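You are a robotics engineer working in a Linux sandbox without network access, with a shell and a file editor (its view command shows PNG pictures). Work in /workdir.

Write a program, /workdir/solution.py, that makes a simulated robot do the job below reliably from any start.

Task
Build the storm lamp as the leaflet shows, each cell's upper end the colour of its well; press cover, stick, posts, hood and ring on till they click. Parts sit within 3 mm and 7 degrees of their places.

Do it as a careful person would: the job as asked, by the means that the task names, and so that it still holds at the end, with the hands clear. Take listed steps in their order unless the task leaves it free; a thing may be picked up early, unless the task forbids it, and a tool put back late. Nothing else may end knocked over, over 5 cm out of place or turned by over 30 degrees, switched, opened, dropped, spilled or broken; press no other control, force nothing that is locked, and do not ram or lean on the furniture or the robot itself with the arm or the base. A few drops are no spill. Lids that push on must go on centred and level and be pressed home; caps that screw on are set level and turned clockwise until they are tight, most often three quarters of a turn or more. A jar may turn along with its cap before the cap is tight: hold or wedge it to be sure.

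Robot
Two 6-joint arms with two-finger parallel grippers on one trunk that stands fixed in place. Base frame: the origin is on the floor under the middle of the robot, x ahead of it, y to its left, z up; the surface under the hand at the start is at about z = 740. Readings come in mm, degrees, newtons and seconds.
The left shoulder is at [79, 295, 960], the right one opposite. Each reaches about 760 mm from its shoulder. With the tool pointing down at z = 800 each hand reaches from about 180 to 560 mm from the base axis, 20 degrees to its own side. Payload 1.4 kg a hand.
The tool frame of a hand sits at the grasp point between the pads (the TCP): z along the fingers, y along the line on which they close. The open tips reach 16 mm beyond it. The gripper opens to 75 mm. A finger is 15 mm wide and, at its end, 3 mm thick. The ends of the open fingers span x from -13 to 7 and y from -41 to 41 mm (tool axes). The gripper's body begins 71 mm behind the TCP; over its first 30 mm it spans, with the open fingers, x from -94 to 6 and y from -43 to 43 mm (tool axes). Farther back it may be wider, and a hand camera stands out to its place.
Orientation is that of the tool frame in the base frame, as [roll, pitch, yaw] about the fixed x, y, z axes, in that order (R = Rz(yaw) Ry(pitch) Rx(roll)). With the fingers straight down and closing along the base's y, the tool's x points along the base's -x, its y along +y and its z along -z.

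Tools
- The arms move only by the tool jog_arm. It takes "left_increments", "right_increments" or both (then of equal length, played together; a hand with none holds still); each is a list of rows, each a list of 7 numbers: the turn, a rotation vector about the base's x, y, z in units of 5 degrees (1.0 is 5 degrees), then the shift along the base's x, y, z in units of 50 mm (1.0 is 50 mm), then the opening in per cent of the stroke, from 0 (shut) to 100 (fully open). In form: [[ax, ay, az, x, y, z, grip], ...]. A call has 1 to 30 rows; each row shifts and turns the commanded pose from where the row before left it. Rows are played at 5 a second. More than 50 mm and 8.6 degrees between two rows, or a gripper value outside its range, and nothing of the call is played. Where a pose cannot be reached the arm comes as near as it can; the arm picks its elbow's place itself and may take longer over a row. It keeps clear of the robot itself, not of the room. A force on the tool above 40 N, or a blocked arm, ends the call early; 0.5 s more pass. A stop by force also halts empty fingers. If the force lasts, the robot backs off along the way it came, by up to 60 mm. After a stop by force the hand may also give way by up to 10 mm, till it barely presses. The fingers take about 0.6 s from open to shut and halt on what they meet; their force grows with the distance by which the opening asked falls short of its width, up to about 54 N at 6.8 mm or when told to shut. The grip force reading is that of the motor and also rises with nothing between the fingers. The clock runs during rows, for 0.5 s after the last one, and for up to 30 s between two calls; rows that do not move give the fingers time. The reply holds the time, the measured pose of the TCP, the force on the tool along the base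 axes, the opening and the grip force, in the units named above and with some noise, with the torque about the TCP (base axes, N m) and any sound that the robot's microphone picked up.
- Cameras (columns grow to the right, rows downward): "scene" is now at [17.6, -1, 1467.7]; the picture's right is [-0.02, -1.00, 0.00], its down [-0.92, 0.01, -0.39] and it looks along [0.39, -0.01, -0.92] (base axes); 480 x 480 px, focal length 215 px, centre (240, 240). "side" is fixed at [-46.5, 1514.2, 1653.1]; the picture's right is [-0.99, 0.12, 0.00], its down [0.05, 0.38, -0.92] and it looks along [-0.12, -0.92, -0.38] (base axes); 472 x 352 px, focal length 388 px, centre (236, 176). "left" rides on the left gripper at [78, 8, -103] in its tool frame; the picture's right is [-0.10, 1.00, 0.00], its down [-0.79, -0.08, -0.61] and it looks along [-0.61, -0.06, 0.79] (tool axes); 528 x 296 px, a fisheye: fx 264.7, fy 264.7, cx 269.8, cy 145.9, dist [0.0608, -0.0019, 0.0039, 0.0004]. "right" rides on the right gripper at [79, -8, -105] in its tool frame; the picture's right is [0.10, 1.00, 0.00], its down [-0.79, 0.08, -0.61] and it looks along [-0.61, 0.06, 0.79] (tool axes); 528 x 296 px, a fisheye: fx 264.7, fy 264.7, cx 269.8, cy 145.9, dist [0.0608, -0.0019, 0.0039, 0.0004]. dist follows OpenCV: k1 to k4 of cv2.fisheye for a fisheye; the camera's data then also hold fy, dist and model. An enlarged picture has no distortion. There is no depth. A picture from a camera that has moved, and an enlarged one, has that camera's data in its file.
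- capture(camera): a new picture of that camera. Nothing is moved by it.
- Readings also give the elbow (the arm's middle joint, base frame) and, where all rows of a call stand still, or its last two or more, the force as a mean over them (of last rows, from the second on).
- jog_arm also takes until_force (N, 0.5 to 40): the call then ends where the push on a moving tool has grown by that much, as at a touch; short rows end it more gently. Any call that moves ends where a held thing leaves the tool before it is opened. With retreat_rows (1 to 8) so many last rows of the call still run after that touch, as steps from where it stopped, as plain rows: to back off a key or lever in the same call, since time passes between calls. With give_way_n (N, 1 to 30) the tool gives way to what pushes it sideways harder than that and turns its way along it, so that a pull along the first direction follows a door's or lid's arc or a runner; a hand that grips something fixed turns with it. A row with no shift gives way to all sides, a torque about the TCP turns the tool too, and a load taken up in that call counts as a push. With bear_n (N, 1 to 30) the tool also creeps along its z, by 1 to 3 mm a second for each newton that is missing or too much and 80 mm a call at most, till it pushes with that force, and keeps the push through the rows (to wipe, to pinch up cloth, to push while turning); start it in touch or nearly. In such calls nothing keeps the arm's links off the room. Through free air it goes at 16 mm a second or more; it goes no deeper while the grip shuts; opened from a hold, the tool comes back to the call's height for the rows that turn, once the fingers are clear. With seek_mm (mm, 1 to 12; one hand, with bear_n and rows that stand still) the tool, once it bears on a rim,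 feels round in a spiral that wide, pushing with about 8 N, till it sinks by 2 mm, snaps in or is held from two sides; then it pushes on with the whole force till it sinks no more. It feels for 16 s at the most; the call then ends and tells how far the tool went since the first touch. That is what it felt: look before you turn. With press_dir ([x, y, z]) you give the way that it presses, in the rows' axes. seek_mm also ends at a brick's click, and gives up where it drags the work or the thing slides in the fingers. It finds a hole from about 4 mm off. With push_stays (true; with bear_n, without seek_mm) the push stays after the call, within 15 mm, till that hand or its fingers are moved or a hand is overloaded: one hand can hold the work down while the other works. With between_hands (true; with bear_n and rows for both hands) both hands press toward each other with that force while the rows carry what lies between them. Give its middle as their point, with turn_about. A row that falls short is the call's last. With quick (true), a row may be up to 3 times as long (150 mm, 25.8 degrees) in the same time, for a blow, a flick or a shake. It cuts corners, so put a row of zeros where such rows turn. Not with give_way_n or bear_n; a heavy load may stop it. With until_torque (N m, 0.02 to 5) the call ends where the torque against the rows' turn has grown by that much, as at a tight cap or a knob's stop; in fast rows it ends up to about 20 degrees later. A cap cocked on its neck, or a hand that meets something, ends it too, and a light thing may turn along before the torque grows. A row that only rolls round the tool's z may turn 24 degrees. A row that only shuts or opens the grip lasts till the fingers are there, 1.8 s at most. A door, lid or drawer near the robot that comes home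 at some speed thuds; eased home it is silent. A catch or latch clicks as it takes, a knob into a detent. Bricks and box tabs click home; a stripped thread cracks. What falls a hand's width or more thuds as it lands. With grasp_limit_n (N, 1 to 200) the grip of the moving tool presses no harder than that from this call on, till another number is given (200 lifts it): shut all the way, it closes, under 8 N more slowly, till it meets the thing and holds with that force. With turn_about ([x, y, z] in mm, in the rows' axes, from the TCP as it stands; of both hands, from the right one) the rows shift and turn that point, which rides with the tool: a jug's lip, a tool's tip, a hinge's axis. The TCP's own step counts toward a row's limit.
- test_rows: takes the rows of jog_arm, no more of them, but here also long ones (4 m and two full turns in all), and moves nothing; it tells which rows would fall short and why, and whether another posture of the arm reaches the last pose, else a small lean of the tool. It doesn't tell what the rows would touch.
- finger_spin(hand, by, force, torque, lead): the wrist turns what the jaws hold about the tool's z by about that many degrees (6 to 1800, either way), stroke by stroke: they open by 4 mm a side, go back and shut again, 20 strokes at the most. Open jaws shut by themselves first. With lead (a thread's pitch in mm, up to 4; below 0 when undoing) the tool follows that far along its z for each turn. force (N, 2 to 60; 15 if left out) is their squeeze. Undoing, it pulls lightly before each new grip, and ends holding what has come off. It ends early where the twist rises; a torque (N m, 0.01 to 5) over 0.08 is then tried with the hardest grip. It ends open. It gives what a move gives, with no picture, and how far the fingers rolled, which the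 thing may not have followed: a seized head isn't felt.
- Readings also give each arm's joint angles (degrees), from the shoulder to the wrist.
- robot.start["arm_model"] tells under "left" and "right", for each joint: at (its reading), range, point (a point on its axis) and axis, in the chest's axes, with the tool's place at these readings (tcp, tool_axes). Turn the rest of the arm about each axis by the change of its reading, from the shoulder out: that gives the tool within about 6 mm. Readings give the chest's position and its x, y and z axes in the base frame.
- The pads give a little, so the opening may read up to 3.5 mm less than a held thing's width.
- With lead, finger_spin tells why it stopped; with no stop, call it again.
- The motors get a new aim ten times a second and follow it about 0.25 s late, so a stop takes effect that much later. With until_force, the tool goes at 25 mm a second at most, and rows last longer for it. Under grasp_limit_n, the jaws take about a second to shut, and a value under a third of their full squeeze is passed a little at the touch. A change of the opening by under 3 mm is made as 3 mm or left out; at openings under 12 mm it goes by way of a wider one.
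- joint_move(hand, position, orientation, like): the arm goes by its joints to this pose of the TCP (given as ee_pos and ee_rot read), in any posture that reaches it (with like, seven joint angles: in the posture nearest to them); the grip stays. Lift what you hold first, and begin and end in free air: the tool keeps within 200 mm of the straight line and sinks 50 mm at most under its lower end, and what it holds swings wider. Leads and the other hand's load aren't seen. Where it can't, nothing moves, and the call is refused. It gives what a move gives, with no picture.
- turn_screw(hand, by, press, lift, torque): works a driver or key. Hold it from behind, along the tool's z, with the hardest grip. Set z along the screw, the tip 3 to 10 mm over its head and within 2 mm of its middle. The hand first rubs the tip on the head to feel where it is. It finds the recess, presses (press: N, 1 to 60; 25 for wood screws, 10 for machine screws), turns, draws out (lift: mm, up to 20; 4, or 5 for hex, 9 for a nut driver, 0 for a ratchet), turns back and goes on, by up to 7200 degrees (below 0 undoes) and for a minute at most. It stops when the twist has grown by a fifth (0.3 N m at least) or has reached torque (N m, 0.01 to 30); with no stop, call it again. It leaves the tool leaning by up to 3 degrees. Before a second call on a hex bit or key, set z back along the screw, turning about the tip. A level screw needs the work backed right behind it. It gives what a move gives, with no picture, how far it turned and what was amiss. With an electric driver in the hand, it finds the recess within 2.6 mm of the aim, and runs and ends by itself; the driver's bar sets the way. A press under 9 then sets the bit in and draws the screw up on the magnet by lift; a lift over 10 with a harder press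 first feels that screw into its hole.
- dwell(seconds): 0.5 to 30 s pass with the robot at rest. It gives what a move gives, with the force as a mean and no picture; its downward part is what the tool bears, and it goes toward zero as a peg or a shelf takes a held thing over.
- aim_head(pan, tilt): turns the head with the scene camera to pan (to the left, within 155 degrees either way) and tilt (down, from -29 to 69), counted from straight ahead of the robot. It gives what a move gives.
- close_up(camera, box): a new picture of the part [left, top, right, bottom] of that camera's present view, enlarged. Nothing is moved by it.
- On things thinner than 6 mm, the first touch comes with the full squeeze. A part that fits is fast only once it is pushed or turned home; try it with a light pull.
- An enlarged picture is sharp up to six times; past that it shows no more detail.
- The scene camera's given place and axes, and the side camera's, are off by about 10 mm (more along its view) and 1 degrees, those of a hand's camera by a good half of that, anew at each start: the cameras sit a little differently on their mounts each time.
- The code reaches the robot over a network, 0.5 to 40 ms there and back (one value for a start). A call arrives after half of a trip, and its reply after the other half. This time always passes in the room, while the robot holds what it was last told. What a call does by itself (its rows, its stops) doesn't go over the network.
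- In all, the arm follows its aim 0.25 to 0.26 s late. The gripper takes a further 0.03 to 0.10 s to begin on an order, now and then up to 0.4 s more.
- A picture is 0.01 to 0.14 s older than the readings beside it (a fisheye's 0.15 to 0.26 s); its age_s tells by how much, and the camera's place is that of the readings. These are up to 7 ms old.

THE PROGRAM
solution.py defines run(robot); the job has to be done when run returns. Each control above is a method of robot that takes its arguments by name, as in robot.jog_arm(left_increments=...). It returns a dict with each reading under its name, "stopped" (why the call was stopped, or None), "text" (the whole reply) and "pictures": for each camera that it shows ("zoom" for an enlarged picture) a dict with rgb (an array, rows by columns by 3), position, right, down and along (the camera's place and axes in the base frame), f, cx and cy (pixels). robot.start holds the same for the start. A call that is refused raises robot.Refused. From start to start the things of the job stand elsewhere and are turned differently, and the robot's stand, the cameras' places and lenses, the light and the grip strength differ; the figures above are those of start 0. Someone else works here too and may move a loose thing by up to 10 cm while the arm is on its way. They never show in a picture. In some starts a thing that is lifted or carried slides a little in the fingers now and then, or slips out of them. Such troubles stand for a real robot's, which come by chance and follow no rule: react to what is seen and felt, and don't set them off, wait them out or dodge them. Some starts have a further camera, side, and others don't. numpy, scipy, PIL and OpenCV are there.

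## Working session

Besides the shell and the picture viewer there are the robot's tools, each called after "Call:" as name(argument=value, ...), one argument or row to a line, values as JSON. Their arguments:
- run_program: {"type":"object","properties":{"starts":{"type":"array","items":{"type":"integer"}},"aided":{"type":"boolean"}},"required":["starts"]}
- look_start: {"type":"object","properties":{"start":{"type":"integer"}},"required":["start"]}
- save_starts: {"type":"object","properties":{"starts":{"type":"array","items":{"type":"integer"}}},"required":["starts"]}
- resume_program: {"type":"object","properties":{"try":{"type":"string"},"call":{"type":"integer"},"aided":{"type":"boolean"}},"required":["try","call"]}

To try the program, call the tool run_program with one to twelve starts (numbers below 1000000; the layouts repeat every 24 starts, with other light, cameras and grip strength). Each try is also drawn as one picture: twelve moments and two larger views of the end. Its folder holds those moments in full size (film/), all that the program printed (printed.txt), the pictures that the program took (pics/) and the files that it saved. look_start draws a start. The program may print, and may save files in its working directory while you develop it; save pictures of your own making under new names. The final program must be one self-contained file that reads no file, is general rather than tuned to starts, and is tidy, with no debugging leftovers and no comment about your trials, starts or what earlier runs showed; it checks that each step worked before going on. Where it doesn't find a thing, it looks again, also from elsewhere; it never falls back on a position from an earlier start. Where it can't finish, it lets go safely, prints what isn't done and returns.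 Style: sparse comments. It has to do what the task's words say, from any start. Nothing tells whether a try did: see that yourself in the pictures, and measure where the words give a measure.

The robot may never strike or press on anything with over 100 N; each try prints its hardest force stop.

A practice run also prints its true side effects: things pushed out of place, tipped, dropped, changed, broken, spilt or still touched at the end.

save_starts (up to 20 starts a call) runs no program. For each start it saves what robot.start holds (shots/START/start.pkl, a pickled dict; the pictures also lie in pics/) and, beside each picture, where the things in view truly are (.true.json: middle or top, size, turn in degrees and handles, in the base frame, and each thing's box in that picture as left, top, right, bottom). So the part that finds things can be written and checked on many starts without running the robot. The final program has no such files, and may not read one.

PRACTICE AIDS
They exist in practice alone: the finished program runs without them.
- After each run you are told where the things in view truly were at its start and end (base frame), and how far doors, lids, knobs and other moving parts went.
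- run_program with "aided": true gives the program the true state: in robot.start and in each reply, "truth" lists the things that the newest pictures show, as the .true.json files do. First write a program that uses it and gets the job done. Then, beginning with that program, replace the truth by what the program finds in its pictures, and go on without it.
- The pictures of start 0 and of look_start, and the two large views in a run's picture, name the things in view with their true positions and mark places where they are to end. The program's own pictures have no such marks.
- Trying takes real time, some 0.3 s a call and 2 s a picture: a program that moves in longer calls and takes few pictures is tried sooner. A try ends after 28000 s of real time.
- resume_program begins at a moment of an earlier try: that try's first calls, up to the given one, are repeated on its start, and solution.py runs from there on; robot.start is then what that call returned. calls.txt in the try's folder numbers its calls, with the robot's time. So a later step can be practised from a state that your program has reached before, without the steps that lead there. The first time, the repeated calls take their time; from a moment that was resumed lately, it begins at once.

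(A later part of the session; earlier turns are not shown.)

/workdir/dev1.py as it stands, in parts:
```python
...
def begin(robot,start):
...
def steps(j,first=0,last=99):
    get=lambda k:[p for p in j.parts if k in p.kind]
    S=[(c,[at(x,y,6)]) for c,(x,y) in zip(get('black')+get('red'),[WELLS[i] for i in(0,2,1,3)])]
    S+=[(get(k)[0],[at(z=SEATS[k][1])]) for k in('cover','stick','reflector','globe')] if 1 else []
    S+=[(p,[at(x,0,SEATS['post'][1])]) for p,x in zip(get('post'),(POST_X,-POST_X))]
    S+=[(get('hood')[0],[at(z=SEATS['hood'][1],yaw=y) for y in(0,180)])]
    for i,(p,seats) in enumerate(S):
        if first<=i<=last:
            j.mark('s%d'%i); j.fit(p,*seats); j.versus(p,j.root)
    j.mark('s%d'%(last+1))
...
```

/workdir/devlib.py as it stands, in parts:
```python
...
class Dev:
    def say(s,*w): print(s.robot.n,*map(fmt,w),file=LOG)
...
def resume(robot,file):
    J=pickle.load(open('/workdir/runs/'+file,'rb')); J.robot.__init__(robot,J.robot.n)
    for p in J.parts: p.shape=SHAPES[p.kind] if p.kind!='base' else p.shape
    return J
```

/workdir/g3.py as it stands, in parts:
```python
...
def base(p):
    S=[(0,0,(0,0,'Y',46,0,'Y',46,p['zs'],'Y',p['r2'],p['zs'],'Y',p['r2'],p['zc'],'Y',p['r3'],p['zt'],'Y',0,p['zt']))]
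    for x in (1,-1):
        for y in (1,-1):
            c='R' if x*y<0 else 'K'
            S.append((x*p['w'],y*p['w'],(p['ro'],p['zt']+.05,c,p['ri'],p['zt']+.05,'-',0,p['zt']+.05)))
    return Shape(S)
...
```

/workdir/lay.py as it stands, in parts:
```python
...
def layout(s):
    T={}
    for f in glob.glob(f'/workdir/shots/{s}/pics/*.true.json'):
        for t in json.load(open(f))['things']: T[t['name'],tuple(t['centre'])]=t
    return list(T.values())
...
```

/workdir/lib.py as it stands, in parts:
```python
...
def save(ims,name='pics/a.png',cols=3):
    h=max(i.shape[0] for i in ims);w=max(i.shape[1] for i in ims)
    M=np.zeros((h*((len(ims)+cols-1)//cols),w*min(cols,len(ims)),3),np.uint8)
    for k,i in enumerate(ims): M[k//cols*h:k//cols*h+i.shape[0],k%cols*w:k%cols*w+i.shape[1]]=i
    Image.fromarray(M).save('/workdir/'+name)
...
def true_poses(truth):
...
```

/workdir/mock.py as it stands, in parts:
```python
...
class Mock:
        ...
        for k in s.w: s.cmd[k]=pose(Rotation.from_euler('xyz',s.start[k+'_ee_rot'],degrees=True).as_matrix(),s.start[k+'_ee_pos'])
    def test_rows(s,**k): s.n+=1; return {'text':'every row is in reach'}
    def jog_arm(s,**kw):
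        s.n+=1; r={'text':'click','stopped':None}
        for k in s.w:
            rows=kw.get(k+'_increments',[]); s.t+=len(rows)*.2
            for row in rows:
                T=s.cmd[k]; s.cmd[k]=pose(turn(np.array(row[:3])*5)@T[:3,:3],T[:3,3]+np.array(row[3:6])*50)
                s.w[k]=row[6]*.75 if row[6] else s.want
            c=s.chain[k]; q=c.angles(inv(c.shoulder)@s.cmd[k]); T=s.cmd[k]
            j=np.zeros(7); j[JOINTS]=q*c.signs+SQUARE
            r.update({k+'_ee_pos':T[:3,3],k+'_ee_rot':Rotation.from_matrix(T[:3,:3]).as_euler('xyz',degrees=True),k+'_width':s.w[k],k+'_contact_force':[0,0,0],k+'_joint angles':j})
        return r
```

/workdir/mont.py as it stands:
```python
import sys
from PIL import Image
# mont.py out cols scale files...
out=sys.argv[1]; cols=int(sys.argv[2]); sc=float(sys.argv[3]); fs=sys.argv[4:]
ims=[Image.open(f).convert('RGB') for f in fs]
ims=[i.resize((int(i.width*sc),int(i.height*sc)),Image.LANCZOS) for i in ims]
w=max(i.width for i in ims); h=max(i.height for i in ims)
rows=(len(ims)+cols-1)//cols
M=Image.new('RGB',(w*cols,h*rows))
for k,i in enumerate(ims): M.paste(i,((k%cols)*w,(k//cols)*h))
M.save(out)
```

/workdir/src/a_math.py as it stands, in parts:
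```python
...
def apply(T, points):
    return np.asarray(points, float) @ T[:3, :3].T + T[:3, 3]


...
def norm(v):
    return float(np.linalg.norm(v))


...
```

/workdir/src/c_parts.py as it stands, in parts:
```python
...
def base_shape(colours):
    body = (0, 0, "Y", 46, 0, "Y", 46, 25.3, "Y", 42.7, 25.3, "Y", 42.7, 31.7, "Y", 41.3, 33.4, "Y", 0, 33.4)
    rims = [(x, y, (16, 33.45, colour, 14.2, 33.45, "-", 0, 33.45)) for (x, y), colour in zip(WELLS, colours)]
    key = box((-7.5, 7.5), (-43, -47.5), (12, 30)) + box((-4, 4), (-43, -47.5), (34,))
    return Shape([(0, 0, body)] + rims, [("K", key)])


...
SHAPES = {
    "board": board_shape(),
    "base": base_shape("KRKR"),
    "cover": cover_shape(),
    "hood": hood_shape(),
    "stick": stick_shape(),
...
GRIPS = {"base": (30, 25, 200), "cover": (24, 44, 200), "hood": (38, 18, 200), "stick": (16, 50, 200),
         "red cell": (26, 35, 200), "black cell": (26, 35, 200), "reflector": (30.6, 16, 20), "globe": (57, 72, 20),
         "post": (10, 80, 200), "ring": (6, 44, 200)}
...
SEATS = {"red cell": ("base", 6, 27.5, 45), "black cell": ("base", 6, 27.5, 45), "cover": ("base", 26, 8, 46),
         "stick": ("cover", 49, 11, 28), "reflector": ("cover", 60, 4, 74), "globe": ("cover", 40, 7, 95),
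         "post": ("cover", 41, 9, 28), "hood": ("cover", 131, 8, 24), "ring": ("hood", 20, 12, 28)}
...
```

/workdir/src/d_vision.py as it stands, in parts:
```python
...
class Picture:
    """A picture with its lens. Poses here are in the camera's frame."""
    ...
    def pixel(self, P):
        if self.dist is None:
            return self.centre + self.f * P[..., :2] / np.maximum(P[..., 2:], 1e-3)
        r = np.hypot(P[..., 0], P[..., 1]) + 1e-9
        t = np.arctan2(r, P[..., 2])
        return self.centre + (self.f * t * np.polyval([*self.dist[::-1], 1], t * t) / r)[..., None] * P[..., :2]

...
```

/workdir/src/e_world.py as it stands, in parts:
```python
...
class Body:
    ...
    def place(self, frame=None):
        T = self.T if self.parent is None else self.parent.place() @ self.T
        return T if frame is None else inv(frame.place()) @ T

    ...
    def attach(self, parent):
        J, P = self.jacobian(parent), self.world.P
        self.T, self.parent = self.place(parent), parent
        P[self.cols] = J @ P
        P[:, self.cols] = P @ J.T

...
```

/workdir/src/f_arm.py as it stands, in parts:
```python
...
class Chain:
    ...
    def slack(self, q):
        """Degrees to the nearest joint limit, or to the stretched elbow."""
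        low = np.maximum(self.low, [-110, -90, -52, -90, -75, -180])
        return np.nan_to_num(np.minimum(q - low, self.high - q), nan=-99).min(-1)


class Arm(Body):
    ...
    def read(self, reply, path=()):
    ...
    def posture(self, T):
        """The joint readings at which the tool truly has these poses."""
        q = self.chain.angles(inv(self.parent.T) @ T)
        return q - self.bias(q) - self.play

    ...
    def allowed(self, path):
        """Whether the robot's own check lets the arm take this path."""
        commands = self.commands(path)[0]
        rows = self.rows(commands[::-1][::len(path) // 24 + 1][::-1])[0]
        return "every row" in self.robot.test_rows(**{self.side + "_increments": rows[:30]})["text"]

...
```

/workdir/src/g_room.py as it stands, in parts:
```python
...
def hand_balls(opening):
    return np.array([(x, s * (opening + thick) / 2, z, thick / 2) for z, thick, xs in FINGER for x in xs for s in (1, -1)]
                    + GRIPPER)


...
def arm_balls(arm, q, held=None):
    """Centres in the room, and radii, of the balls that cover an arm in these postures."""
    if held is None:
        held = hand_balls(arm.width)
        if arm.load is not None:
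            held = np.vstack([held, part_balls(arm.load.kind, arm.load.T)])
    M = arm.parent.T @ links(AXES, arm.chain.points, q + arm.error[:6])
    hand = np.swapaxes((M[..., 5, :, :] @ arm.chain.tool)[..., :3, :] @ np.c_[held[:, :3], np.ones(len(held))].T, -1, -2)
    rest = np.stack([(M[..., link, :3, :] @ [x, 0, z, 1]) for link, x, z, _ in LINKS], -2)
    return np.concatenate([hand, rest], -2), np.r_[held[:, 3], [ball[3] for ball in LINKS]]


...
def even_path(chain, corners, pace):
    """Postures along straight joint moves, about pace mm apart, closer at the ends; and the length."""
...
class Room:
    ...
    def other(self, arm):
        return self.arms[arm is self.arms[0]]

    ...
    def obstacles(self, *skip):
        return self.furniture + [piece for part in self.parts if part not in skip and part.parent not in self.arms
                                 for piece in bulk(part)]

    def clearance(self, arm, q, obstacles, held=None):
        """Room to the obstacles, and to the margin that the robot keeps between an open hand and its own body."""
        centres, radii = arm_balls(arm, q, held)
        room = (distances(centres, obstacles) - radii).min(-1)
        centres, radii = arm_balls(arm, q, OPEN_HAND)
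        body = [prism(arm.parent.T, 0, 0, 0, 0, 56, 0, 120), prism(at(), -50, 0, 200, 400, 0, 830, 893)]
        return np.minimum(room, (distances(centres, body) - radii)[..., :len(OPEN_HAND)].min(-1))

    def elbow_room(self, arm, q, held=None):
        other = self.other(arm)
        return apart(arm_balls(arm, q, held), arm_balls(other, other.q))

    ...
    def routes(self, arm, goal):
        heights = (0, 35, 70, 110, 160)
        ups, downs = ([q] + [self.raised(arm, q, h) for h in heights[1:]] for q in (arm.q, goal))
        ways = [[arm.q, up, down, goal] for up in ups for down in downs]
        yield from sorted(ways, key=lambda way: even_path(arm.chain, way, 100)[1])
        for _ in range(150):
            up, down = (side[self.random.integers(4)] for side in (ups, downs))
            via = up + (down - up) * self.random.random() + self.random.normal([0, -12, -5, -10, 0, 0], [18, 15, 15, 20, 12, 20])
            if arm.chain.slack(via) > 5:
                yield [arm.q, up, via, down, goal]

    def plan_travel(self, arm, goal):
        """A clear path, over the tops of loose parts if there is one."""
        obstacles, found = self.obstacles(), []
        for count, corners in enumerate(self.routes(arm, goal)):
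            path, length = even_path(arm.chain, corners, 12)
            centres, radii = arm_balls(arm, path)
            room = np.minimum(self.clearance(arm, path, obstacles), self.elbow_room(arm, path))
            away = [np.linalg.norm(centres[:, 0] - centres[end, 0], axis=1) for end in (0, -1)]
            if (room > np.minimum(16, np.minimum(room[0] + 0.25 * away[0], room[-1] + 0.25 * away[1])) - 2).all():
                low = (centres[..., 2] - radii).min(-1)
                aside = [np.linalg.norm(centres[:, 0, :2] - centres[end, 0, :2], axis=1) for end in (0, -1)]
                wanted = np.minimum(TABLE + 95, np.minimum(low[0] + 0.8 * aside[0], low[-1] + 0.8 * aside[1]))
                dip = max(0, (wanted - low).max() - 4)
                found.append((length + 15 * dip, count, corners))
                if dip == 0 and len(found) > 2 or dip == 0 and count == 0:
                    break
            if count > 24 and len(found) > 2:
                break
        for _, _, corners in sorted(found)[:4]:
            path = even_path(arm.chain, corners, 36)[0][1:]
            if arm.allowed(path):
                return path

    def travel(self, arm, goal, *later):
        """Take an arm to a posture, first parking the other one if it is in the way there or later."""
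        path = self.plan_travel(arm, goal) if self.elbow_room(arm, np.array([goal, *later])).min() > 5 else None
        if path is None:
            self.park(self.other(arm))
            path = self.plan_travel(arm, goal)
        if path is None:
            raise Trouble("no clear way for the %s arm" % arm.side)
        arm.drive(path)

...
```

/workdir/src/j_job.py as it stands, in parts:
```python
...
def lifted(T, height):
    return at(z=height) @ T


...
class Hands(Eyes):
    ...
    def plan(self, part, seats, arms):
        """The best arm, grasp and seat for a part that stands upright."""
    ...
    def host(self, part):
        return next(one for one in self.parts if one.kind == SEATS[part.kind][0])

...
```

```bash
cd /workdir; tail -42 runs/023_start0/log.txt | grep -v 'cell score'| cut -c1-200; for s in 2 4; do echo ---- $s; grep -v '^   \|^[0-9]*    cam' runs/023_start$s/log.txt | sed -n '/s4 t/,$p' | cut -c1-170; grep TEST runs/023_start$s/log.txt | cut -c1-250; done
```

```text
195 left at [ 3.7 -5.9 22.6  8.1  4.7  0.2]
195 TRUE red cell [292.  33. 767.] 114.00 est-true [-0.8 -0.8  1.6]
195 TRUE base [273.    4.8 740. ] 101.00 est-true [-0.2 -0.2 -0. ]
195 ===== s4 t=30
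195 plan cover 5.75
201    cam [ 0.5 -0.2 -0.   0.   0.   0. ]
    201 l cover score 0.40 n 958 sur 0 [ 1.1 -0.7 -1.1 -0.1  0.1 -0.2]
204    cam [ 0.4 -0.4  0.   0.1  0.  -0. ]
    204 l cover score 0.39 n 906 sur 0 [-0.1  0.1 -0.6  0.   0.   0. ]
207    cam [ 0.5 -0.3 -0.3  0.1  0.  -0. ]
    207 l cover score 0.40 n 857 sur 0 [ 0.1 -0.4 -0.2  0.   0.  -0.1]
209 width 22.90
211    cam [ 0.4 -0.4 -0.1  0.1  0.  -0.1]
    211 l cover score 0.40 n 933 sur 0 [-0.  -0.1  0.5 -0.2  0.  -0. ]
215    cam [ 0.2  0.9  0.3 -0.1 -0.   0. ]
    215 l cover score 0.42 n 932 sur 0 [ 0.2  0.   0.4  0.  -0.1  0. ]
216    cam [ 0.1  0.  -0.  -0.   0.   0. ]
    216 l base score 0.47 n 53 sur 0 [-0.8  0.8  0.1  0.3  0.3 -0. ]
    216 l cover score 0.42 n 968 sur 0 [ 0.1  0.   0.1 -0.  -0.  -0. ]
216 over 46 [ 1.7  1.4 49.5 -0.1 -0.4  0.6]
223    cam [ 0.3  0.8  0.5 -0.1 -0.1 -0. ]
    223 l cover score 0.43 n 1020 sur 35 [-2.6  0.3  0.2  0.4  3.3 -0.3]
223 over 12 [ 6.2 -2.2 28.8  0.1  1.5  0. ]
229    cam [ 0.5  0.4  0.5 -0.1 -0.  -0.1]
    229 l cover score 0.42 n 1006 sur 9 [-1.3  0.   0.1  0.   1.7 -0.3]
229 over 12 [ 5.4 -1.7 29.  -0.1 -0.1 -0.5]
235    cam [ 0.2  0.6  0.6 -0.1 -0.  -0. ]
    235 l cover score 0.42 n 977 sur 20 [-1.9  0.   0.2  0.   2.5 -0.5]
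235 over 12 [ 5.2 -0.8 28.   0.4  0.6 -0.3]
241    cam [ 0.3  0.6  0.4 -0.1 -0.1 -0. ]
    241 l cover score 0.43 n 961 sur 15 [-1.6  0.1  0.2  0.1  2.3 -0.4]
241 over 12 [ 5.4 -0.  28.2  0.1  1.  -0.4]
248    cam [ 0.2  0.6  0.6 -0.1 -0.1 -0. ]
    248 l cover score 0.24 n 947 sur 39 [-3.8  0.1 -0.1  0.1  2.7 -0.4]
248 in [ 9.5 -0.5 23.1 -0.  -0.  -0.6] [ 2.8 -1.3  9.1]
250    cam [ 0.3  1.   0.5 -0.  -0.  -0. ]
    250 l cover score 0.44 n 967 sur 190 [-5.1  0.2  0.9  0.2  8.8 -1.5]
250 over 12 [ 0.1  5.3  5.8  0.6  7.2 -1. ]
---- 2
262 ===== s4 t=42
262 plan cover 2.20
274 width 22.80
283 over 46 [-0.8  0.6 44.7 -0.   0.2 -0.6]
287 over 12 [-0.   0.4 11.7  0.  -0.   0.5]
290 in [ 0.  -1.   2.9 -0.1  0.   0.6] [ 0.6 -0.3 -0.9]
291 press 6 [ 1.2  0.7  0.6  0.1 -0.1  0.6] [-1.6 -1.6  1.2] 
292 press 12 [ 1.1  0.6 -0.7  0.1 -0.1  0.6] [-1.4 -1.3  7.7] 
293 press 18 [ 1.3  0.6 -1.3  0.1 -0.1  0.6] [-1.8 -1.3 13.1] 
294 press 24 [ 1.1  0.4 -2.7  0.  -0.   0.6] [-0.5 -0.3 18.8] heard: snap
297 end [-0.1 -0.  -1.2 -0.1  0.1  0.7] [-2.3 -2.2 -0. ]
301 left at [-0.2  0.1 -0.9 -0.1  0.1  0.6]
301 TRUE cover [292.   1. 766.] -1.00 est-true [ 0.1 -0.8 -0.8]
301 TRUE cover [292.   1. 766.] -1.00 est-true [ 0.1 -0.8 -0.8]
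301 ===== s5 t=51
301 plan stick 0.69
311 width 14.60
320 over 28 [-0.   1.1 27.9  0.1 -0.3  0. ]
323 over 15 [ 0.6  0.9 15.5  0.1 -0.3 -0.1]
328 over 15 [-0.6  0.1 14.6 -0.2  0.   0.8]
331 over 15 [-0.5 -0.1 14.6 -0.2 -0.1  1. ]
335 over 15 [-0.2 -0.  15.6 -0.2 -0.3  1. ]
338 in [-0.2 -0.   7.8  0.3 -1.4  0.7] [ 1.1 -1.3  1.7]
339 press 6 [ 0.5  0.1  8.1  0.3 -1.5  0.7] [ 1.  -1.2  4.6] 
340 press 12 [-0.3 -0.   5.9  0.2 -1.3  0.7] [-0.  -0.2  7.6] 
341 press 18 [-0.1  0.1  4.1  0.2 -1.4  0.7] [ 0.6 -0.3 12.8] 
342 press 24 [-0.5  0.  -0.2  0.2 -1.2  0.7] [ 0.6 -0.4 18.2] heard: snap
345 end [ 0.1 -0.  -0.6  0.2 -1.7  0.8] [-0.1  0.   0.1]
349 left at [ 0.1 -0.1 -0.4  0.2 -1.7  0.8]
349 TRUE stick [292.   1. 815.] -61.00 est-true [ 0.4 -1.3 -1.1]
349 TRUE cover [293.   0. 766.] -1.00 est-true [-0.5 -0.2 -0.7]
349 ===== s6 t=61
349 plan reflector 1.17
359 width 31.30
370 over 74 [-0.4 -2.2 69.2  3.2  2.1  0.4]
375 over 36 [-0.2  1.8 36.3 -1.7  0.2 -0. ]
383 over 8 [-0.7 -1.8  8.1 -0.7 -0.3 -0. ]
390 over 8 [-0.3  0.1  8.4 -0.5 -0.6  0.2]
395 over 8 [-0.4  0.1  8.2 -0.8 -0.6 -0.3]
402 over 8 [-0.8 -0.1  7.3 -1.  -0.5 -0.9]
410 in [ 1.1 -1.6 -1.3 -0.1 -0.5  0.1] [2.1 3.  0.5]
411 press 3 [ 1.  -1.5 -2.1 -0.1 -0.5  0.1] [0.  0.6 1.2] 
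414 end [ 1.  -1.5 -1.6 -0.2 -0.9  0.1] [-1.2 -1.2 -0.4]
418 left at [  0.9   0.6 -19.5  -1.3  -0.9   0. ]
418 TRUE reflector [293.   0. 806.] 106.00 est-true [-0.2 -0.6 -0.2]
418 TRUE cover [293.   0. 766.] -1.00 est-true [ 0.6 -1.4 -0.7]
418 ===== s7 t=71
418 plan globe 2.69
---- 4
227 ===== s4 t=33
227 plan cover 4.76
240 width 22.90
251 over 46 [-4.3  3.5 42.2  0.1  0.   0.7]
255 over 12 [-0.2 -0.7 13.9 -0.1  0.1  0.6]
259 over 12 [ 0.4  0.4 11.2  0.2 -0.2  0.4]
266 over 12 [-0.   0.1 11.4  0.2 -0.2  0.3]
269 in [-0.2  0.2  2.9  0.  -0.   0.3] [ 0.5 -0.1 -0.6]
270 press 6 [-2.2 -0.4  1.6 -0.   0.3  0.3] [0.4 0.7 1.9] 
271 press 12 [-2.1  0.2 -0.1  0.1  0.3  0.3] [0.4 1.3 7.5] 
272 press 18 [-2.2  0.1 -0.5  0.1  0.4  0.3] [ 0.1  0.6 13.6] 
273 press 24 [-2.1  0.5 -2.1  0.2  0.3  0.3] [ 0.8 -0.3 20.1] heard: snap
276 end [-0.2 -0.3 -0.4 -0.  -0.1  0.2] [-1.4  2.9 -0.5]
280 left at [-0.1 -0.2 -0.4  0.  -0.   0.3]
280 TRUE cover [299.  -9. 766.] 86.00 est-true [-0.8 -0.8 -0.2]
280 TRUE cover [299.  -9. 766.] 86.00 est-true [-0.8 -0.8 -0.2]
280 ===== s5 t=43
280 plan stick 0.32
293 width 14.80
302 over 28 [ 2.9 -2.5 27.8 -0.2 -0.3 -0.2]
306 over 15 [-1.   0.9 14.5  0.2  0.3 -0.1]
309 over 15 [-0.4  0.1 14.5 -0.1  0.1  1.3]
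312 in [-0.2  0.   7.7 -0.1 -0.   0.3] [ 0.  -0.9 -1.1]
313 press 6 [-0.1  0.2  7.6 -0.1 -0.   0.3] [ 1.2 -1.4  3.9] 
314 press 12 [-0.6  0.2  5.1 -0.1 -0.   0.3] [-0.1 -0.6  7.1] 
315 press 18 [-1.1  0.2  2.2 -0.2  0.3  0.3] [-0.9  1.  12.4] 
316 press 24 [-0.4  0.6 -0.3 -0.2  0.3  0.3] [-0.2  0.  17. ] heard: snap | stopped in row 5 (left hand): the force on the tool passed its limit at 40 N (the readings are
319 end [-0.1  0.  -0.8 -0.2  0.2  0.3] [-0.4  0.4 -0.1]
323 left at [-0.1 -0.  -0.6 -0.1 -0.   0.3]
323 TRUE stick [300.  -9. 815.] -79.00 est-true [-1.4 -0.6 -0.9]
323 TRUE cover [300.  -9. 766.] 86.00 est-true [-1.3 -0.6 -0.2]
323 ===== s6 t=51
323 plan reflector 0.42
336 width 31.10
347 over 74 [-0.9 -3.2 73.8 -0.4  0.4 -0.4]
353 over 36 [ 1.2 -1.5 36.7  0.1 -0.3  0.1]
358 over 8 [-1.6 -0.6  9.5 -0.1  0.2  0. ]
363 over 8 [-1.   0.5  8.6  0.  -0.1  1.7]
369 over 8 [-0.8  0.1  8.7 -0.1 -0.1  1.6]
373 over 8 [-0.8  0.2  9.2  0.  -0.1 -0.3]
378 in [-0.2 -0.6 -0.8  0.1 -0.1  0. ] [-0.8  0.  -0.5]
379 press 3 [ 1.6 -1.4 -2.  -0.1 -0.4  0. ] [-1.7 -1.7  0.4] 
382 end [ 0.6 -0.8 -0.8  0.2 -0.3  0. ] [ 0.1  0.1 -0.5]
386 left at [ -2.6  -7.9 -16.    1.8   0.3   0.1]
386 TRUE reflector [299.  -9. 806.] -107.00 est-true [-6.9  3.6  3.7]
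386 TRUE cover [300.  -9. 766.] 86.00 est-true [-1.2 -1.4 -0.3]
386 ===== s7 t=61
386 plan globe 3.02
```

```bash
cd /workdir; sed -n '/s3 t/,/s4 t/p' runs/023_start0/log.txt | grep -v 'cam \[' | cut -c1-150 | tail -62; cd runs/023_start0/ov;  python /workdir/mont.py /workdir/pics/a.png 4 0.75 $(ls | awk -F. '$1<=195' | tail -8)
```

```text
161 ===== s3 t=23
161 plan red cell 0.01
    167 r red cell score 0.34 n 363 sur 1 [ 0.8  0.6 -0.7 -0.1  0.3  0. ]
    169 r red cell score 0.35 n 370 sur 1 [ 0.   0.1 -0.2 -0.   0.2  0. ]
    171 r red cell score 0.34 n 372 sur 0 [ 0.4  0.5 -0.1  0.   0.1  0. ]
173 width 24.20
    175 r red cell score 0.39 n 385 sur 1 [ 1.  -0.9 -1.9 -0.1 -0.3 -0.2]
    178 r red cell score 0.31 n 380 sur 2 [-0.2 -0.2 -1.3  0.9  1.1  0.7]
    179 r base score 0.44 n 396 sur 4 [ 1.5 -1.2  2.6 -0.3 -0.7  0.2]
    179 r red cell score 0.28 n 113 sur 3 [ 0.1 -0.  -1.1  0.7 -0.9  0. ]
    179 r black cell score 0.24 n 132 sur 0 [ 0.4  0.  -1.  -0.   0.2  0. ]
    179 r black cell score 0.35 n 139 sur 0 [ 0.1 -0.2 -0.4 -0.1 -0.2  0. ]
    179 r red cell score 0.35 n 190 sur 0 [ 0.4 -0.5 -0.8 -0.1  0.1  0. ]
179 over 45 [-0.8  1.8 41.4  1.3  1.4  0.7]
    182 r base score 0.44 n 427 sur 3 [ 0.   1.1  1.4 -0.  -0.2 -0. ]
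    182 r red cell score 0.29 n 136 sur 2 [ 0.4 -0.1 -1.1  0.5 -0.8  0. ]
    182 r black cell score 0.24 n 143 sur 0 [ 0.4 -0.  -0.8 -0.1  0.2  0. ]
    182 r black cell score 0.34 n 149 sur 0 [ 0.4 -0.3 -0.5 -0.2 -0.3  0. ]
    182 r red cell score 0.32 n 197 sur 0 [ 0.2 -0.  -0.4  0.2  0.1 -0. ]
182 over 31.50 [ 0.3  1.1 32.   0.3  0.3  0.4]
    186 r base score 0.44 n 423 sur 1 [-0.5  0.5  1.4 -0.  -0.1  0. ]
    186 r red cell score 0.27 n 130 sur 2 [ 0.3 -0.  -1.1  0.5 -0.6  0. ]
    186 r black cell score 0.24 n 142 sur 0 [ 0.3 -0.  -0.8 -0.1  0.2  0. ]
    186 r black cell score 0.35 n 147 sur 0 [ 0.3 -0.3 -0.5 -0.2 -0.2  0. ]
    186 r red cell score 0.33 n 195 sur 0 [ 0.2 -0.2 -0.2 -0.  -0.  -0. ]
186 over 31.50 [ 0.1 -0.2 32.   0.   0.3  1.3]
    188 r base score 0.43 n 479 sur 1 [-0.3  0.9  0.5  0.1  0.  -0. ]
    188 r red cell score 0.28 n 154 sur 2 [ 0.1 -0.5 -1.2  0.2 -0.5  0. ]
    188 r black cell score 0.23 n 155 sur 1 [ 0.4 -0.2 -1.1 -0.1  0.3 -0. ]
    188 r black cell score 0.35 n 156 sur 1 [ 0.6 -0.4 -1.  -0.1 -0.3  0.1]
    188 r red cell score 0.31 n 184 sur 0 [ 0.1  0.  -0.1  0.1 -0.1 -0. ]
188 in [-0.2  1.4 25.3  0.3  0.2  0.2] [0.7 3.5 2.9]
190 press 3 [ 2.  -2.6 23.1 -0.7 -0.3  0.2] [-0.1  0.   2.6] 
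    192 r base score 0.44 n 414 sur 1 [-0.6  0.5  1.1 -0.1 -0.1  0.1]
    192 r red cell score 0.24 n 143 sur 1 [ 0.3 -0.1 -0.7  0.3 -0.6  0. ]
    192 r black cell score 0.23 n 151 sur 0 [ 0.3 -0.1 -0.8 -0.1  0.2 -0. ]
    192 r black cell score 0.36 n 153 sur 0 [ 0.6 -0.5 -0.8 -0.2 -0.3  0. ]
    192 r red cell score 0.30 n 163 sur 7 [-1.1  1.7 -0.9  3.7  2.4  0. ]
192 end [ 0.9 -1.2 23.8  2.4  1.6  0.2] [-0.3  0.5 -0.7]
    195 r base score 0.45 n 380 sur 1 [-0.2  0.   1.2 -0.   0.  -0. ]
    195 r red cell score 0.34 n 65 sur 0 [-0.   0.  -0.6  0.1 -0.1  0. ]
    195 r red cell score 0.27 n 204 sur 60 [ 3.3 -5.4 -2.3  6.   3.3  0. ]
    195 r black cell score 0.21 n 160 sur 1 [ 0.5 -0.1 -1.4 -0.1  0.3 -0. ]
    195 r black cell score 0.34 n 162 sur 0 [ 0.4 -0.3 -1.  -0.  -0.   0. ]
195 left at [ 3.7 -5.9 22.6  8.1  4.7  0.2]
195 TRUE red cell [292.  33. 767.] 114.00 est-true [-0.8 -0.8  1.6]
195 TRUE base [273.    4.8 740. ] 101.00 est-true [-0.2 -0.2 -0. ]
195 ===== s4 t=30
```

View /workdir/pics/a.png

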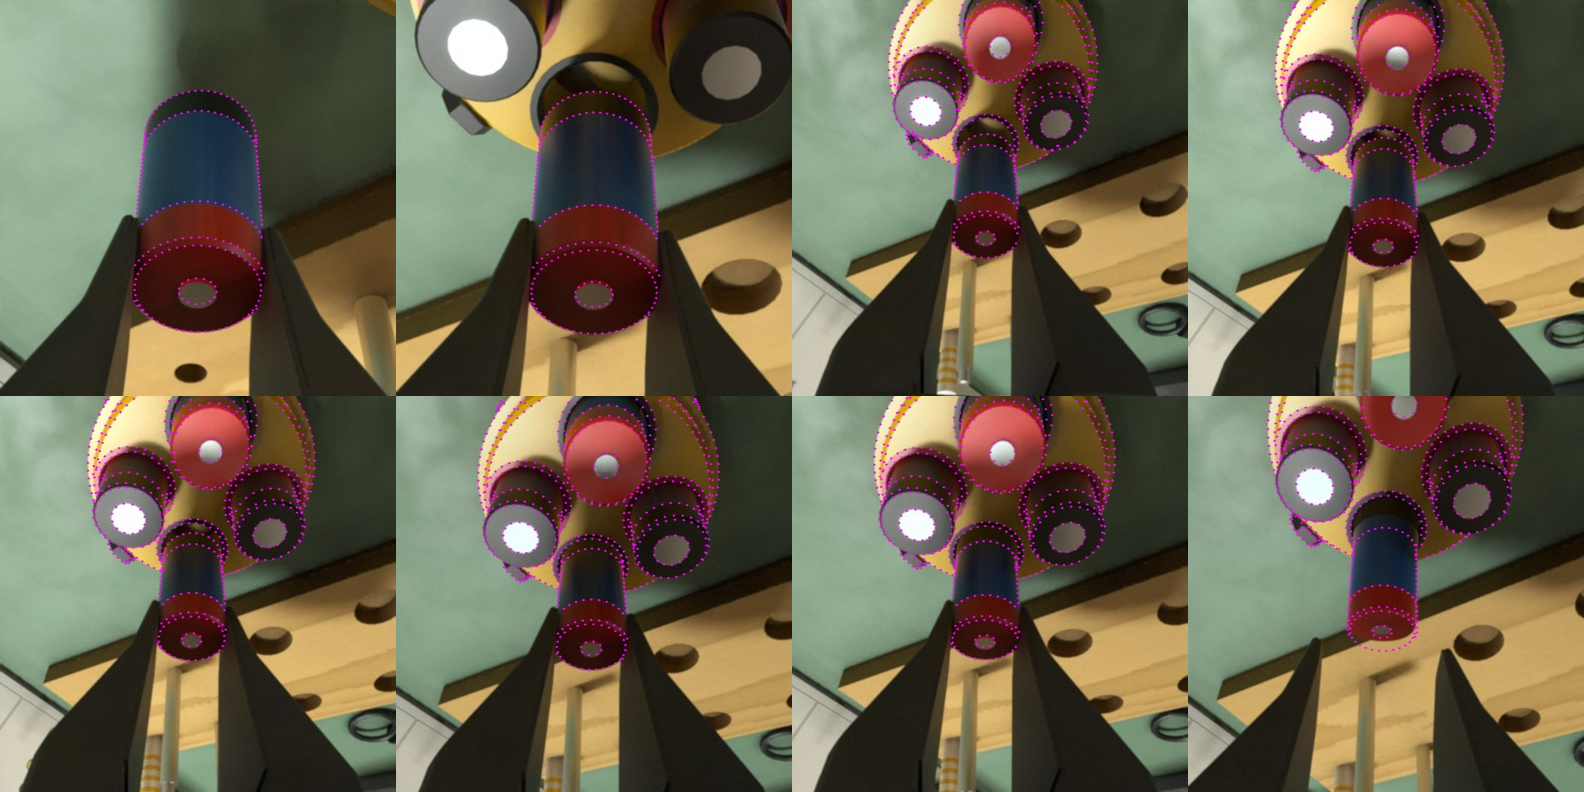

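```bash
cd /workdir; cat >> lib.py <<'E'
def load_fit(f):
    d=pickle.load(open(f,'rb')); d['pic']=Picture({**d['data'],'rgb':cv2.imdecode(d['data']['png'],1)}); return d
E
python - <<'E'
from lib import *
ims=[]
for s in (0,2,4):
    fs=[f for f in sorted(glob.glob('runs/023_start%d/fits/*.pkl'%s))]
    for f in fs[:4]:
        d=load_fit(f); k=[k for k in d['fits'] if k[0]=='base']
        if not k: continue
        T=d['fits'][k[0]][1]; im=d['pic'].rgb.copy()
        for i,(x,y) in enumerate(WELLS):
            u=d['pic'].pixel(apply(T,[x,y,33.4])); cv2.putText(im,'%d%s'%(i,'KRKR'[i]),tuple((u+[-15,5]).astype(int)),0,.7,(0,255,255),2)
        ims.append(im)
save(ims,cols=3)
E
```

```text
(no output)
```

View /workdir/pics/a.png

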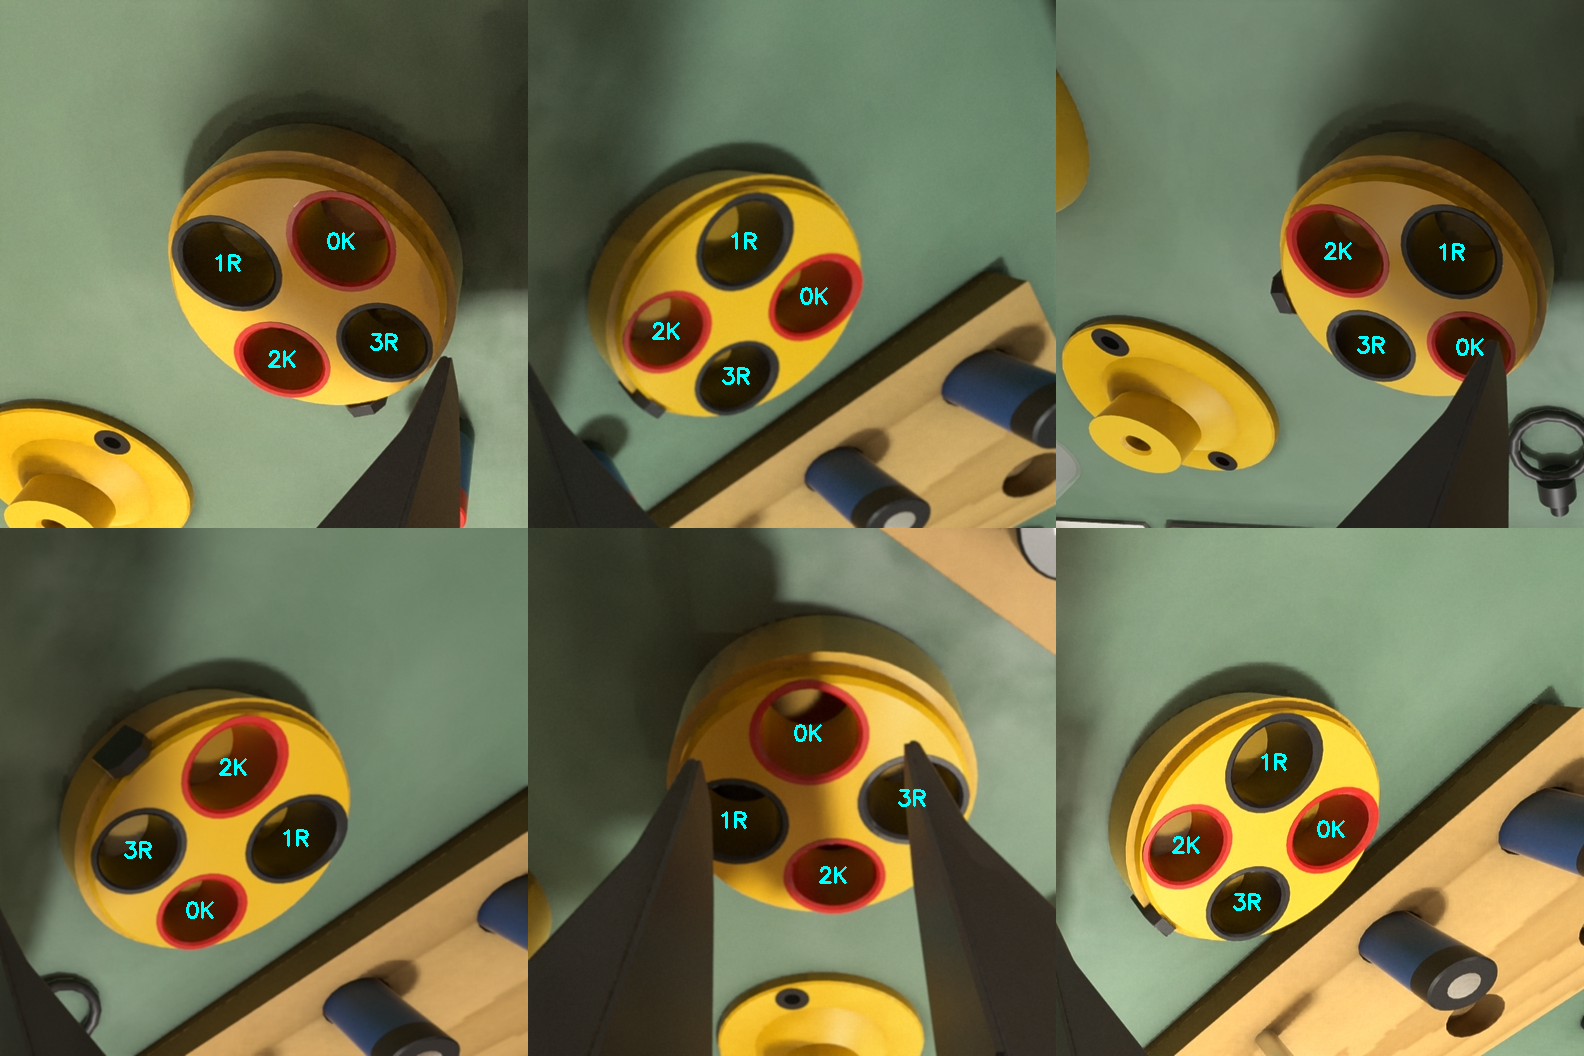

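```bash
cd /workdir
python - <<'E'
s=open('src/c_parts.py').read()
s=s.replace('base_shape("KRKR")','base_shape("RKRK")').replace('"reflector": ("cover", 60, 4, 74)','"reflector": ("cover", 40, 20, 94)')
open('src/c_parts.py','w').write(s)
s=open('dev1.py').read()
s=s.replace("for i in(0,2,1,3)","for i in(1,3,0,2)")
open('dev1.py','w').write(s)
s=open('src/g_room.py').read()
s=s.replace("held = hand_balls(arm.width)","held = hand_balls(max(arm.width, arm.opening))")
open('src/g_room.py','w').write(s)
s=open('mock.py').read()
s=s.replace("    def test_rows","    def dwell(s,**k): return s.jog_arm()\n    def capture(s,camera): return s.start\n    def test_rows")
s+='''
class Blind:
    def look(s,arm,point,radius,*bodies): return [.5]*len(bodies)
    def mark(s,name): s.say('=====',name,'t=%.0f'%time.process_time())
    def pick(s,arm,part,G): s.robot.r.want=GRIPS[part.kind][0]; return super().pick(arm,part,G)
    def view(s,arm,*a,**k):
        r=super().view(arm,*a,**k)
        if not r: s.say('NO VIEW',arm.side)
        return r
Arm.lag=lambda s,q,way:0*np.asarray(q)
'''
s=s.replace("'text':'click'","'text':'snap'")
open('mock.py','w').write(s)
E
python - <<'E'
import sys; sys.path.insert(0,'/workdir')
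from lay import layout
from lib import *
for s in range(24):
    L=[n for n,_,_ in true_poses(layout(s))]
    if len(L)!=14: print(s,len(L),set(SHAPES)-set(L),L.count('post'),L.count('red cell'),L.count('black cell'))
E
cat lay.py | head -30
```

```text
6 13 {'board'} 2 2 2
8 13 {'board'} 2 2 2
13 13 {'board'} 2 2 2
16 13 {'board'} 2 2 2
20 13 {'board'} 2 2 2
from lib import *
import json
def layout(s):
    T={}
    for f in glob.glob(f'/workdir/shots/{s}/pics/*.true.json'):
        for t in json.load(open(f))['things']: T[t['name'],tuple(t['centre'])]=t
    return list(T.values())
if __name__=='__main__':
    ims=[]; k=.37
    for s in range(24):
        im=np.full((215,395,3),255,np.uint8); f=lambda x,y:(int(197-y*k),int(215-(x-120)*k))
        for sg in(1,-1): cv2.circle(im,f(60,sg*300),int(450*k),(200,200,255),1)
        for t in layout(s):
            c=t['centre']; n=t['name']
            if n in NAMES and 'board' not in n and 'ring' not in n or n=='lamp cell':
                cv2.circle(im,f(*c[:2]),int(t['size'][0]/2*k),{'lamp base':(255,0,0),'cell cover':(220,160,0),'lamp hood':(160,160,0),'lamp cell':(0,0,255)}.get(n,(90,90,90)),-1 if n=='lamp base' else 2)
            else:
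                P=apply(at(*c,t['yaw']),np.array([[1,1,0],[1,-1,0],[-1,-1,0],[-1,1,0]])*np.array(t['size'])[[0,2 if 'ring' in n else 1,1]]/2)
                cv2.polylines(im,[np.array([f(*p[:2]) for p in P])],True,(0,150,0) if 'leaflet' in n else (0,0,0))
        cv2.putText(im,str(s),(5,205),0,.6,(0,0,0)); cv2.line(im,f(300,0),f(400,0),(255,0,255)); im[0]=0; im[:,0]=0; ims.append(im)
    save(ims,cols=4)
```

```bash
cd /workdir; python - <<'E'
s=open('lay.py').read()
s=s.replace("    return list(T.values())","""    L=list(T.values())
    if not any('parts board' in t['name'] for t in L):
        a,b=sorted([np.array(t['centre']) for t in L if t['name']=='guard post'],key=lambda c:c[1]); yaw=np.degrees(np.arctan2(*(b-a)[1::-1]))-90
        L.append(dict(name='lamp parts board',centre=[*apply(at(*(a+b)[:2]/2,0,yaw),[-35,0,0])[:2],749],size=[140,260,18],yaw=yaw-90,tilt=0))
    return L""")
open('lay.py','w').write(s)
E
cat > t4.py <<'E'
from mock import *
import dev1, devlib
class M(Blind,dev1.J):
    def say(s,*w):
        if w[0] in('plan','NO VIEW'): s.out.append('%.1f'%w[2] if w[0]=='plan' else 'NV')
    out=[]
    def fit(s,part,*seats):
        s.out.append('|'+part.kind[:4])
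        try: super().fit(part,*seats)
        except Trouble as e:
            s.out.append('['+str(e)[:22]+']')
            for a in s.arms: a.load=None
            h=s.host(part); part.put(h,seats[0],[.3]*6)
            if part.kind=='cover': s.root=part; part.attach(None); h.attach(part)
dev1.J=M
for s in map(int,sys.argv[1:]):
    M.out=[]; t=time.time(); m=Mock(s); j=dev1.begin(m,s); dev1.steps(j)
    print(s,j.base.place()[:2,3].round(),' '.join(M.out),'%.0fs'%(time.time()-t),flush=True)
E
export OMP_NUM_THREADS=1 OPENBLAS_NUM_THREADS=1; (timeout 500 python t4.py 0 1 2 > /tmp/o1 2>&1 & timeout 500 python t4.py 4 7 8 >/tmp/o2 2>&1; wait); cat /tmp/o1 /tmp/o2
```

```text
0 [273.   5.] |blac 0.8 NV |blac 0.0 NV |red  1.7 NV |red  0.1 |cove 6.1 NV |stic 0.7 |refl 0.7 |glob 3.7 |post 0.0 |post 0.9 NV |hood 0.3 16s
1 [303.  -6.] |blac 0.9 NV |blac 0.0 |red  0.0 |red  0.1 |cove 0.6 |stic 0.3 |refl 4.4 |glob 3.3 |post 1.8 NV |post 0.1 |hood 1.1 19s
2 [290.   2.] |blac 0.8 NV |blac 0.0 |red  1.1 |red  0.9 NV |cove 1.9 |stic 1.4 |refl 1.4 |glob 3.3 |post 0.1 |post 0.3 |hood 0.2 15s
4 [299.  -9.] |blac 0.2 NV |blac 0.0 |red  1.0 |red  0.0 |cove 4.6 |stic 0.3 |refl 0.9 |glob 2.8 |post 0.1 |post 0.9 |hood 0.6 15s
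7 [428. -65.] |blac 0.0 |blac 0.0 |red  [the red cell cannot be] |red  0.1 |cove 0.1 |stic 2.8 |refl 0.2 |glob 1.0 |post 2.7 |post 0.1 |hood 0.8 8s
8 [349. -56.] |blac 0.0 |blac 0.0 |red  0.8 |red  1.7 |cove 0.5 |stic 0.3 |refl 0.6 |glob 0.3 |post 1.1 |post 0.8 |hood 0.1 20s
```

```bash
cd /workdir; ls runs/023_start2/*.pkl runs/023_start0/*.pkl; cat > t3.py <<'E'
from mock import *
from dev1 import *
m=Mock(2); j=resume(m,'023_start2/ck_s7_418.pkl')
c=[p for p in j.parts if 'globe' in p.kind][0]
arm,G,seat=j.plan(c,[at(z=40)],j.arms); arm.opening=75
print(arm.side,arm.q,j.other(arm).q,arm.width)
h=arm.posture(lifted(c.place()@G,42)); print(h,j.clearance(arm,h,j.obstacles()),j.elbow_room(arm,h),j.clearance(arm,arm.q,j.obstacles()),j.elbow_room(arm,arm.q))
for corners in itertools.islice(j.routes(arm,h),12):
    path,l=even_path(arm.chain,corners,12)
    print(round(l),j.clearance(arm,path,j.obstacles()).round()[::2],j.elbow_room(arm,path).min())
print(j.plan_travel(arm,h))
E
python t3.py
```

```text
runs/023_start0/ck_s0_17.pkl
runs/023_start0/ck_s1_64.pkl
runs/023_start0/ck_s2_96.pkl
runs/023_start0/ck_s3_161.pkl
runs/023_start0/ck_s4_195.pkl
runs/023_start2/ck_s0_17.pkl
runs/023_start2/ck_s1_119.pkl
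runs/023_start2/ck_s2_153.pkl
runs/023_start2/ck_s3_210.pkl
runs/023_start2/ck_s4_262.pkl
runs/023_start2/ck_s5_301.pkl
runs/023_start2/ck_s6_349.pkl
runs/023_start2/ck_s7_418.pkl
right [ 53.91  34.75  -9.61 -23.82   2.71  31.71] [-72.66 -12.1   35.33 -22.98  34.09  83.79] 40.1
[  6.77   7.31  34.82 -70.93  -4.67 -13.09] 11.648774655639272 221.49992014770953 25.89691902001406 44.35055091160265
291 [26. 20. 13.  4. -2.  8. 26. 49. 74. 56. 24. -2.  0.  4.  9. 13. 12. 12.] 44.35055091160265
341 [26. 20. 13.  5.  1.  8. 26. 47. 72. 66. 34.  1.  2.  7. 14. 12. 11. 11. 11. 12.] 44.35055091160265
371 [26. 26. 26. 28. 34. 33. 23. 18. 25. 42. 63. 80. 55. 28.  0. -3.  0.  4.  8. 12. 12. 12.] 36.483735059544514
385 [26. 26. 26. 28. 34. 33. 26. 25. 35. 54. 78. 66. 35.  1.  0.  5. 12. 12. 11. 11. 11. 11. 12.] 36.42518294861878
394 [26. 20. 14.  7.  4.  9. 23. 41. 64. 82. 56. 22.  5. 12. 20. 24. 13. 10. 10. 10. 10. 11. 11.] 44.35055091160265
434 [26. 26. 26. 28. 33. 35. 30. 30. 37. 53. 75. 78. 48. 18. 12. 17. 24. 21. 12. 10. 10. 10. 10. 11. 11.] 37.02414419887896
446 [26. 26. 26. 30. 36. 46. 59. 75. 90. 91. 82. 74. 73. 81. 85. 62. 36.  9. -0.  1.  3.  7. 10. 13. 12. 12.] 12.318401399594173
459 [26. 21. 15.  9.  7. 11. 22. 37. 56. 78. 76. 50. 26. 26. 34. 43. 40. 31. 21. 10.  6.  7.  8.  9. 10. 11. 12.] 44.35055091160265
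461 [26. 26. 26. 30. 36. 46. 59. 75. 90. 91. 86. 81. 84. 93. 74. 45. 17.  8.  7. 10. 14. 12. 11. 11. 11. 11. 12.] 12.32325708483993
466 [26. 26. 26. 27. 31. 37. 46. 58. 64. 54. 47. 45. 54. 69. 84. 63. 41. 18. -6. -5. -2.  1.  5.  9. 12. 12. 12.] 26.61405412708268
466 [26. 26. 26. 27. 31. 37. 46. 58. 64. 57. 53. 57. 70. 88. 66. 38.  9. -3.  1.  6. 12. 12. 12. 11. 11. 11. 12.] 26.61405412708268
482 [26. 26. 26. 27. 31. 37. 45. 57. 66. 60. 59. 66. 80. 86. 60. 30. 19. 20. 23. 24. 17. 10. 10. 10. 10. 10. 11. 11.] 26.98339200894567
[[ 53.91  34.48 -11.04 -22.12   2.7   31.71]
 [ 53.9   34.17 -12.69 -20.16   2.69  31.71]
 [ 53.9   33.79 -14.77 -17.7    2.68  31.72]
 [ 52.57  32.37 -13.9  -18.26   2.93  30.51]
 [ 49.84  29.84  -9.97 -21.96   3.45  28.04]
 [ 46.55  26.79  -5.24 -26.41   4.07  25.05]
 [ 42.74  23.26   0.24 -31.56   4.79  21.59]
 [ 38.51  19.34   6.31 -37.28   5.59  17.75]
 [ 34.02  15.18  12.77 -43.36   6.44  13.67]
 [ 29.43  10.93  19.36 -49.56   7.3    9.51]
 [ 24.93   6.77  25.82 -55.64   8.15   5.43]
 [ 20.71   2.85  31.9  -61.36   8.95   1.59]
 [ 16.9   -0.68  37.37 -66.51   9.67  -1.86]
 [ 13.98  -0.46  38.69 -68.9    7.5   -4.85]
 [ 11.83   1.86  37.53 -69.51   3.86  -7.31]
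 [ 10.11   3.71  36.61 -69.99   0.96  -9.28]
 [  8.76   5.16  35.89 -70.37  -1.31 -10.81]
 [  7.69   6.31  35.31 -70.67  -3.11 -12.03]
 [  6.77   7.31  34.82 -70.93  -4.67 -13.09]]
```

```bash
cd /workdir; python - <<'E'
s=open('src/g_room.py').read()
i=s.index("    def plan_travel"); k=s.index("    def travel")
s=s[:i]+'''    def plan_travel(self, arm, goal):
        """A clear path, with room to spare and over the tops of loose parts if there is one."""
        obstacles, found = self.obstacles(), []
        for count, corners in enumerate(self.routes(arm, goal)):
            path, length = even_path(arm.chain, corners, 12)
            centres, radii = arm_balls(arm, path)
            room = np.minimum(self.clearance(arm, path, obstacles), self.elbow_room(arm, path))
            low = (centres[..., 2] - radii).min(-1)

            def lack(have, most, rate, axes):
                ends = [have[end] + rate * np.linalg.norm((centres - centres[end])[:, 0, :axes], axis=1) for end in (0, -1)]
                return max(0, (np.minimum(most, np.minimum(*ends)) - have).max() - 2)

            if lack(room, 9, 0.1, 3) == 0:
                risk = 40 * lack(room, 22, 0.3, 3) + 10 * lack(low, TABLE + 95, 0.8, 2)
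                found.append((length + risk, count, corners))
                if risk < 30 or count > 30 and len(found) > 5:
                    break
        for _, _, corners in sorted(found)[:4]:
            path = even_path(arm.chain, corners, 36)[0][1:]
            if arm.allowed(path):
                return path

'''+s[k:]
s=s.replace('''        for _ in range(150):
            up, down = (side[self.random.integers(4)] for side in (ups, downs))
            via = up + (down - up) * self.random.random() + self.random.normal([0, -12, -5, -10, 0, 0], [18, 15, 15, 20, 12, 20])
            if arm.chain.slack(via) > 5:
                yield [arm.q, up, via, down, goal]
''','''        for count in range(300):
            up, down = (side[self.random.integers(4)] for side in (ups, downs))
            vias = up + (down - up) * np.sort(self.random.random(1 + count % 2))[:, None]
            vias += self.random.normal([0, -12, -5, -10, 0, 0], [18, 15, 15, 20, 12, 20], vias.shape)
            if arm.chain.slack(vias).min() > 5:
                yield [arm.q, up, *vias, down, goal]
''')
open('src/g_room.py','w').write(s)
E
cat > t3.py <<'E'
from mock import *
import dev1
class M(Blind,dev1.J):
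    def viewpoints(s,arm,points,distance,side=None,later=()):
        r=super().viewpoints(arm,points,distance,side,later)
        if side is not None:
            print(arm.side,len(r),'q',arm.q,'other',s.other(arm).q,'now',s.elbow_room(arm,arm.q))
            for q in r[:3]: print('  ',q,s.elbow_room(arm,q),s.clearance(arm,q,s.obstacles()),s.plan_travel(arm,q) is not None)
        return r
dev1.J=M
m=Mock(0); j=dev1.begin(m,0); dev1.steps(j,0,4)
E
python t3.py
```

```text
right 0 q [-10.  -0.  -8. -20.   0.  -0.] other [-59.38  47.62 -19.11 -18.95   0.08  -4.76] now 162.83011617458484
left 0 q [ 10.  -0.  -8. -20.   0.   0.] other [ 55.58  32.75   2.79 -46.07   0.67   0.39] now 193.3349297506058
left 0 q [ 10.  -0.  -8. -20.   0.   0.] other [ 56.5   27.3   11.02 -38.99  20.84  89.41] now 210.88125930920978
right 3 q [-10.  -0.  -8. -20.   0.  -0.] other [-52.68  30.83   5.94 -46.74   2.61  18.43] now 211.86946540126502
   [ 30.43 -22.78  54.83 -62.92  18.16  27.  ] 21.359654661520594 37.050178536850254 True
   [ 48.48 -20.55  55.37 -63.78  -7.34 -14.21] 17.005894599086986 17.664289559911253 True
   [ 49.01 -24.94  56.48 -64.5    3.58   4.49] 28.48852424110771 12.647569407721534 True
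right 0 q [-10.  -0.  -8. -20.  -0.  -0.] other [-58.73  41.87 -15.98 -16.91   2.78 -20.19] now 167.058252876977
```

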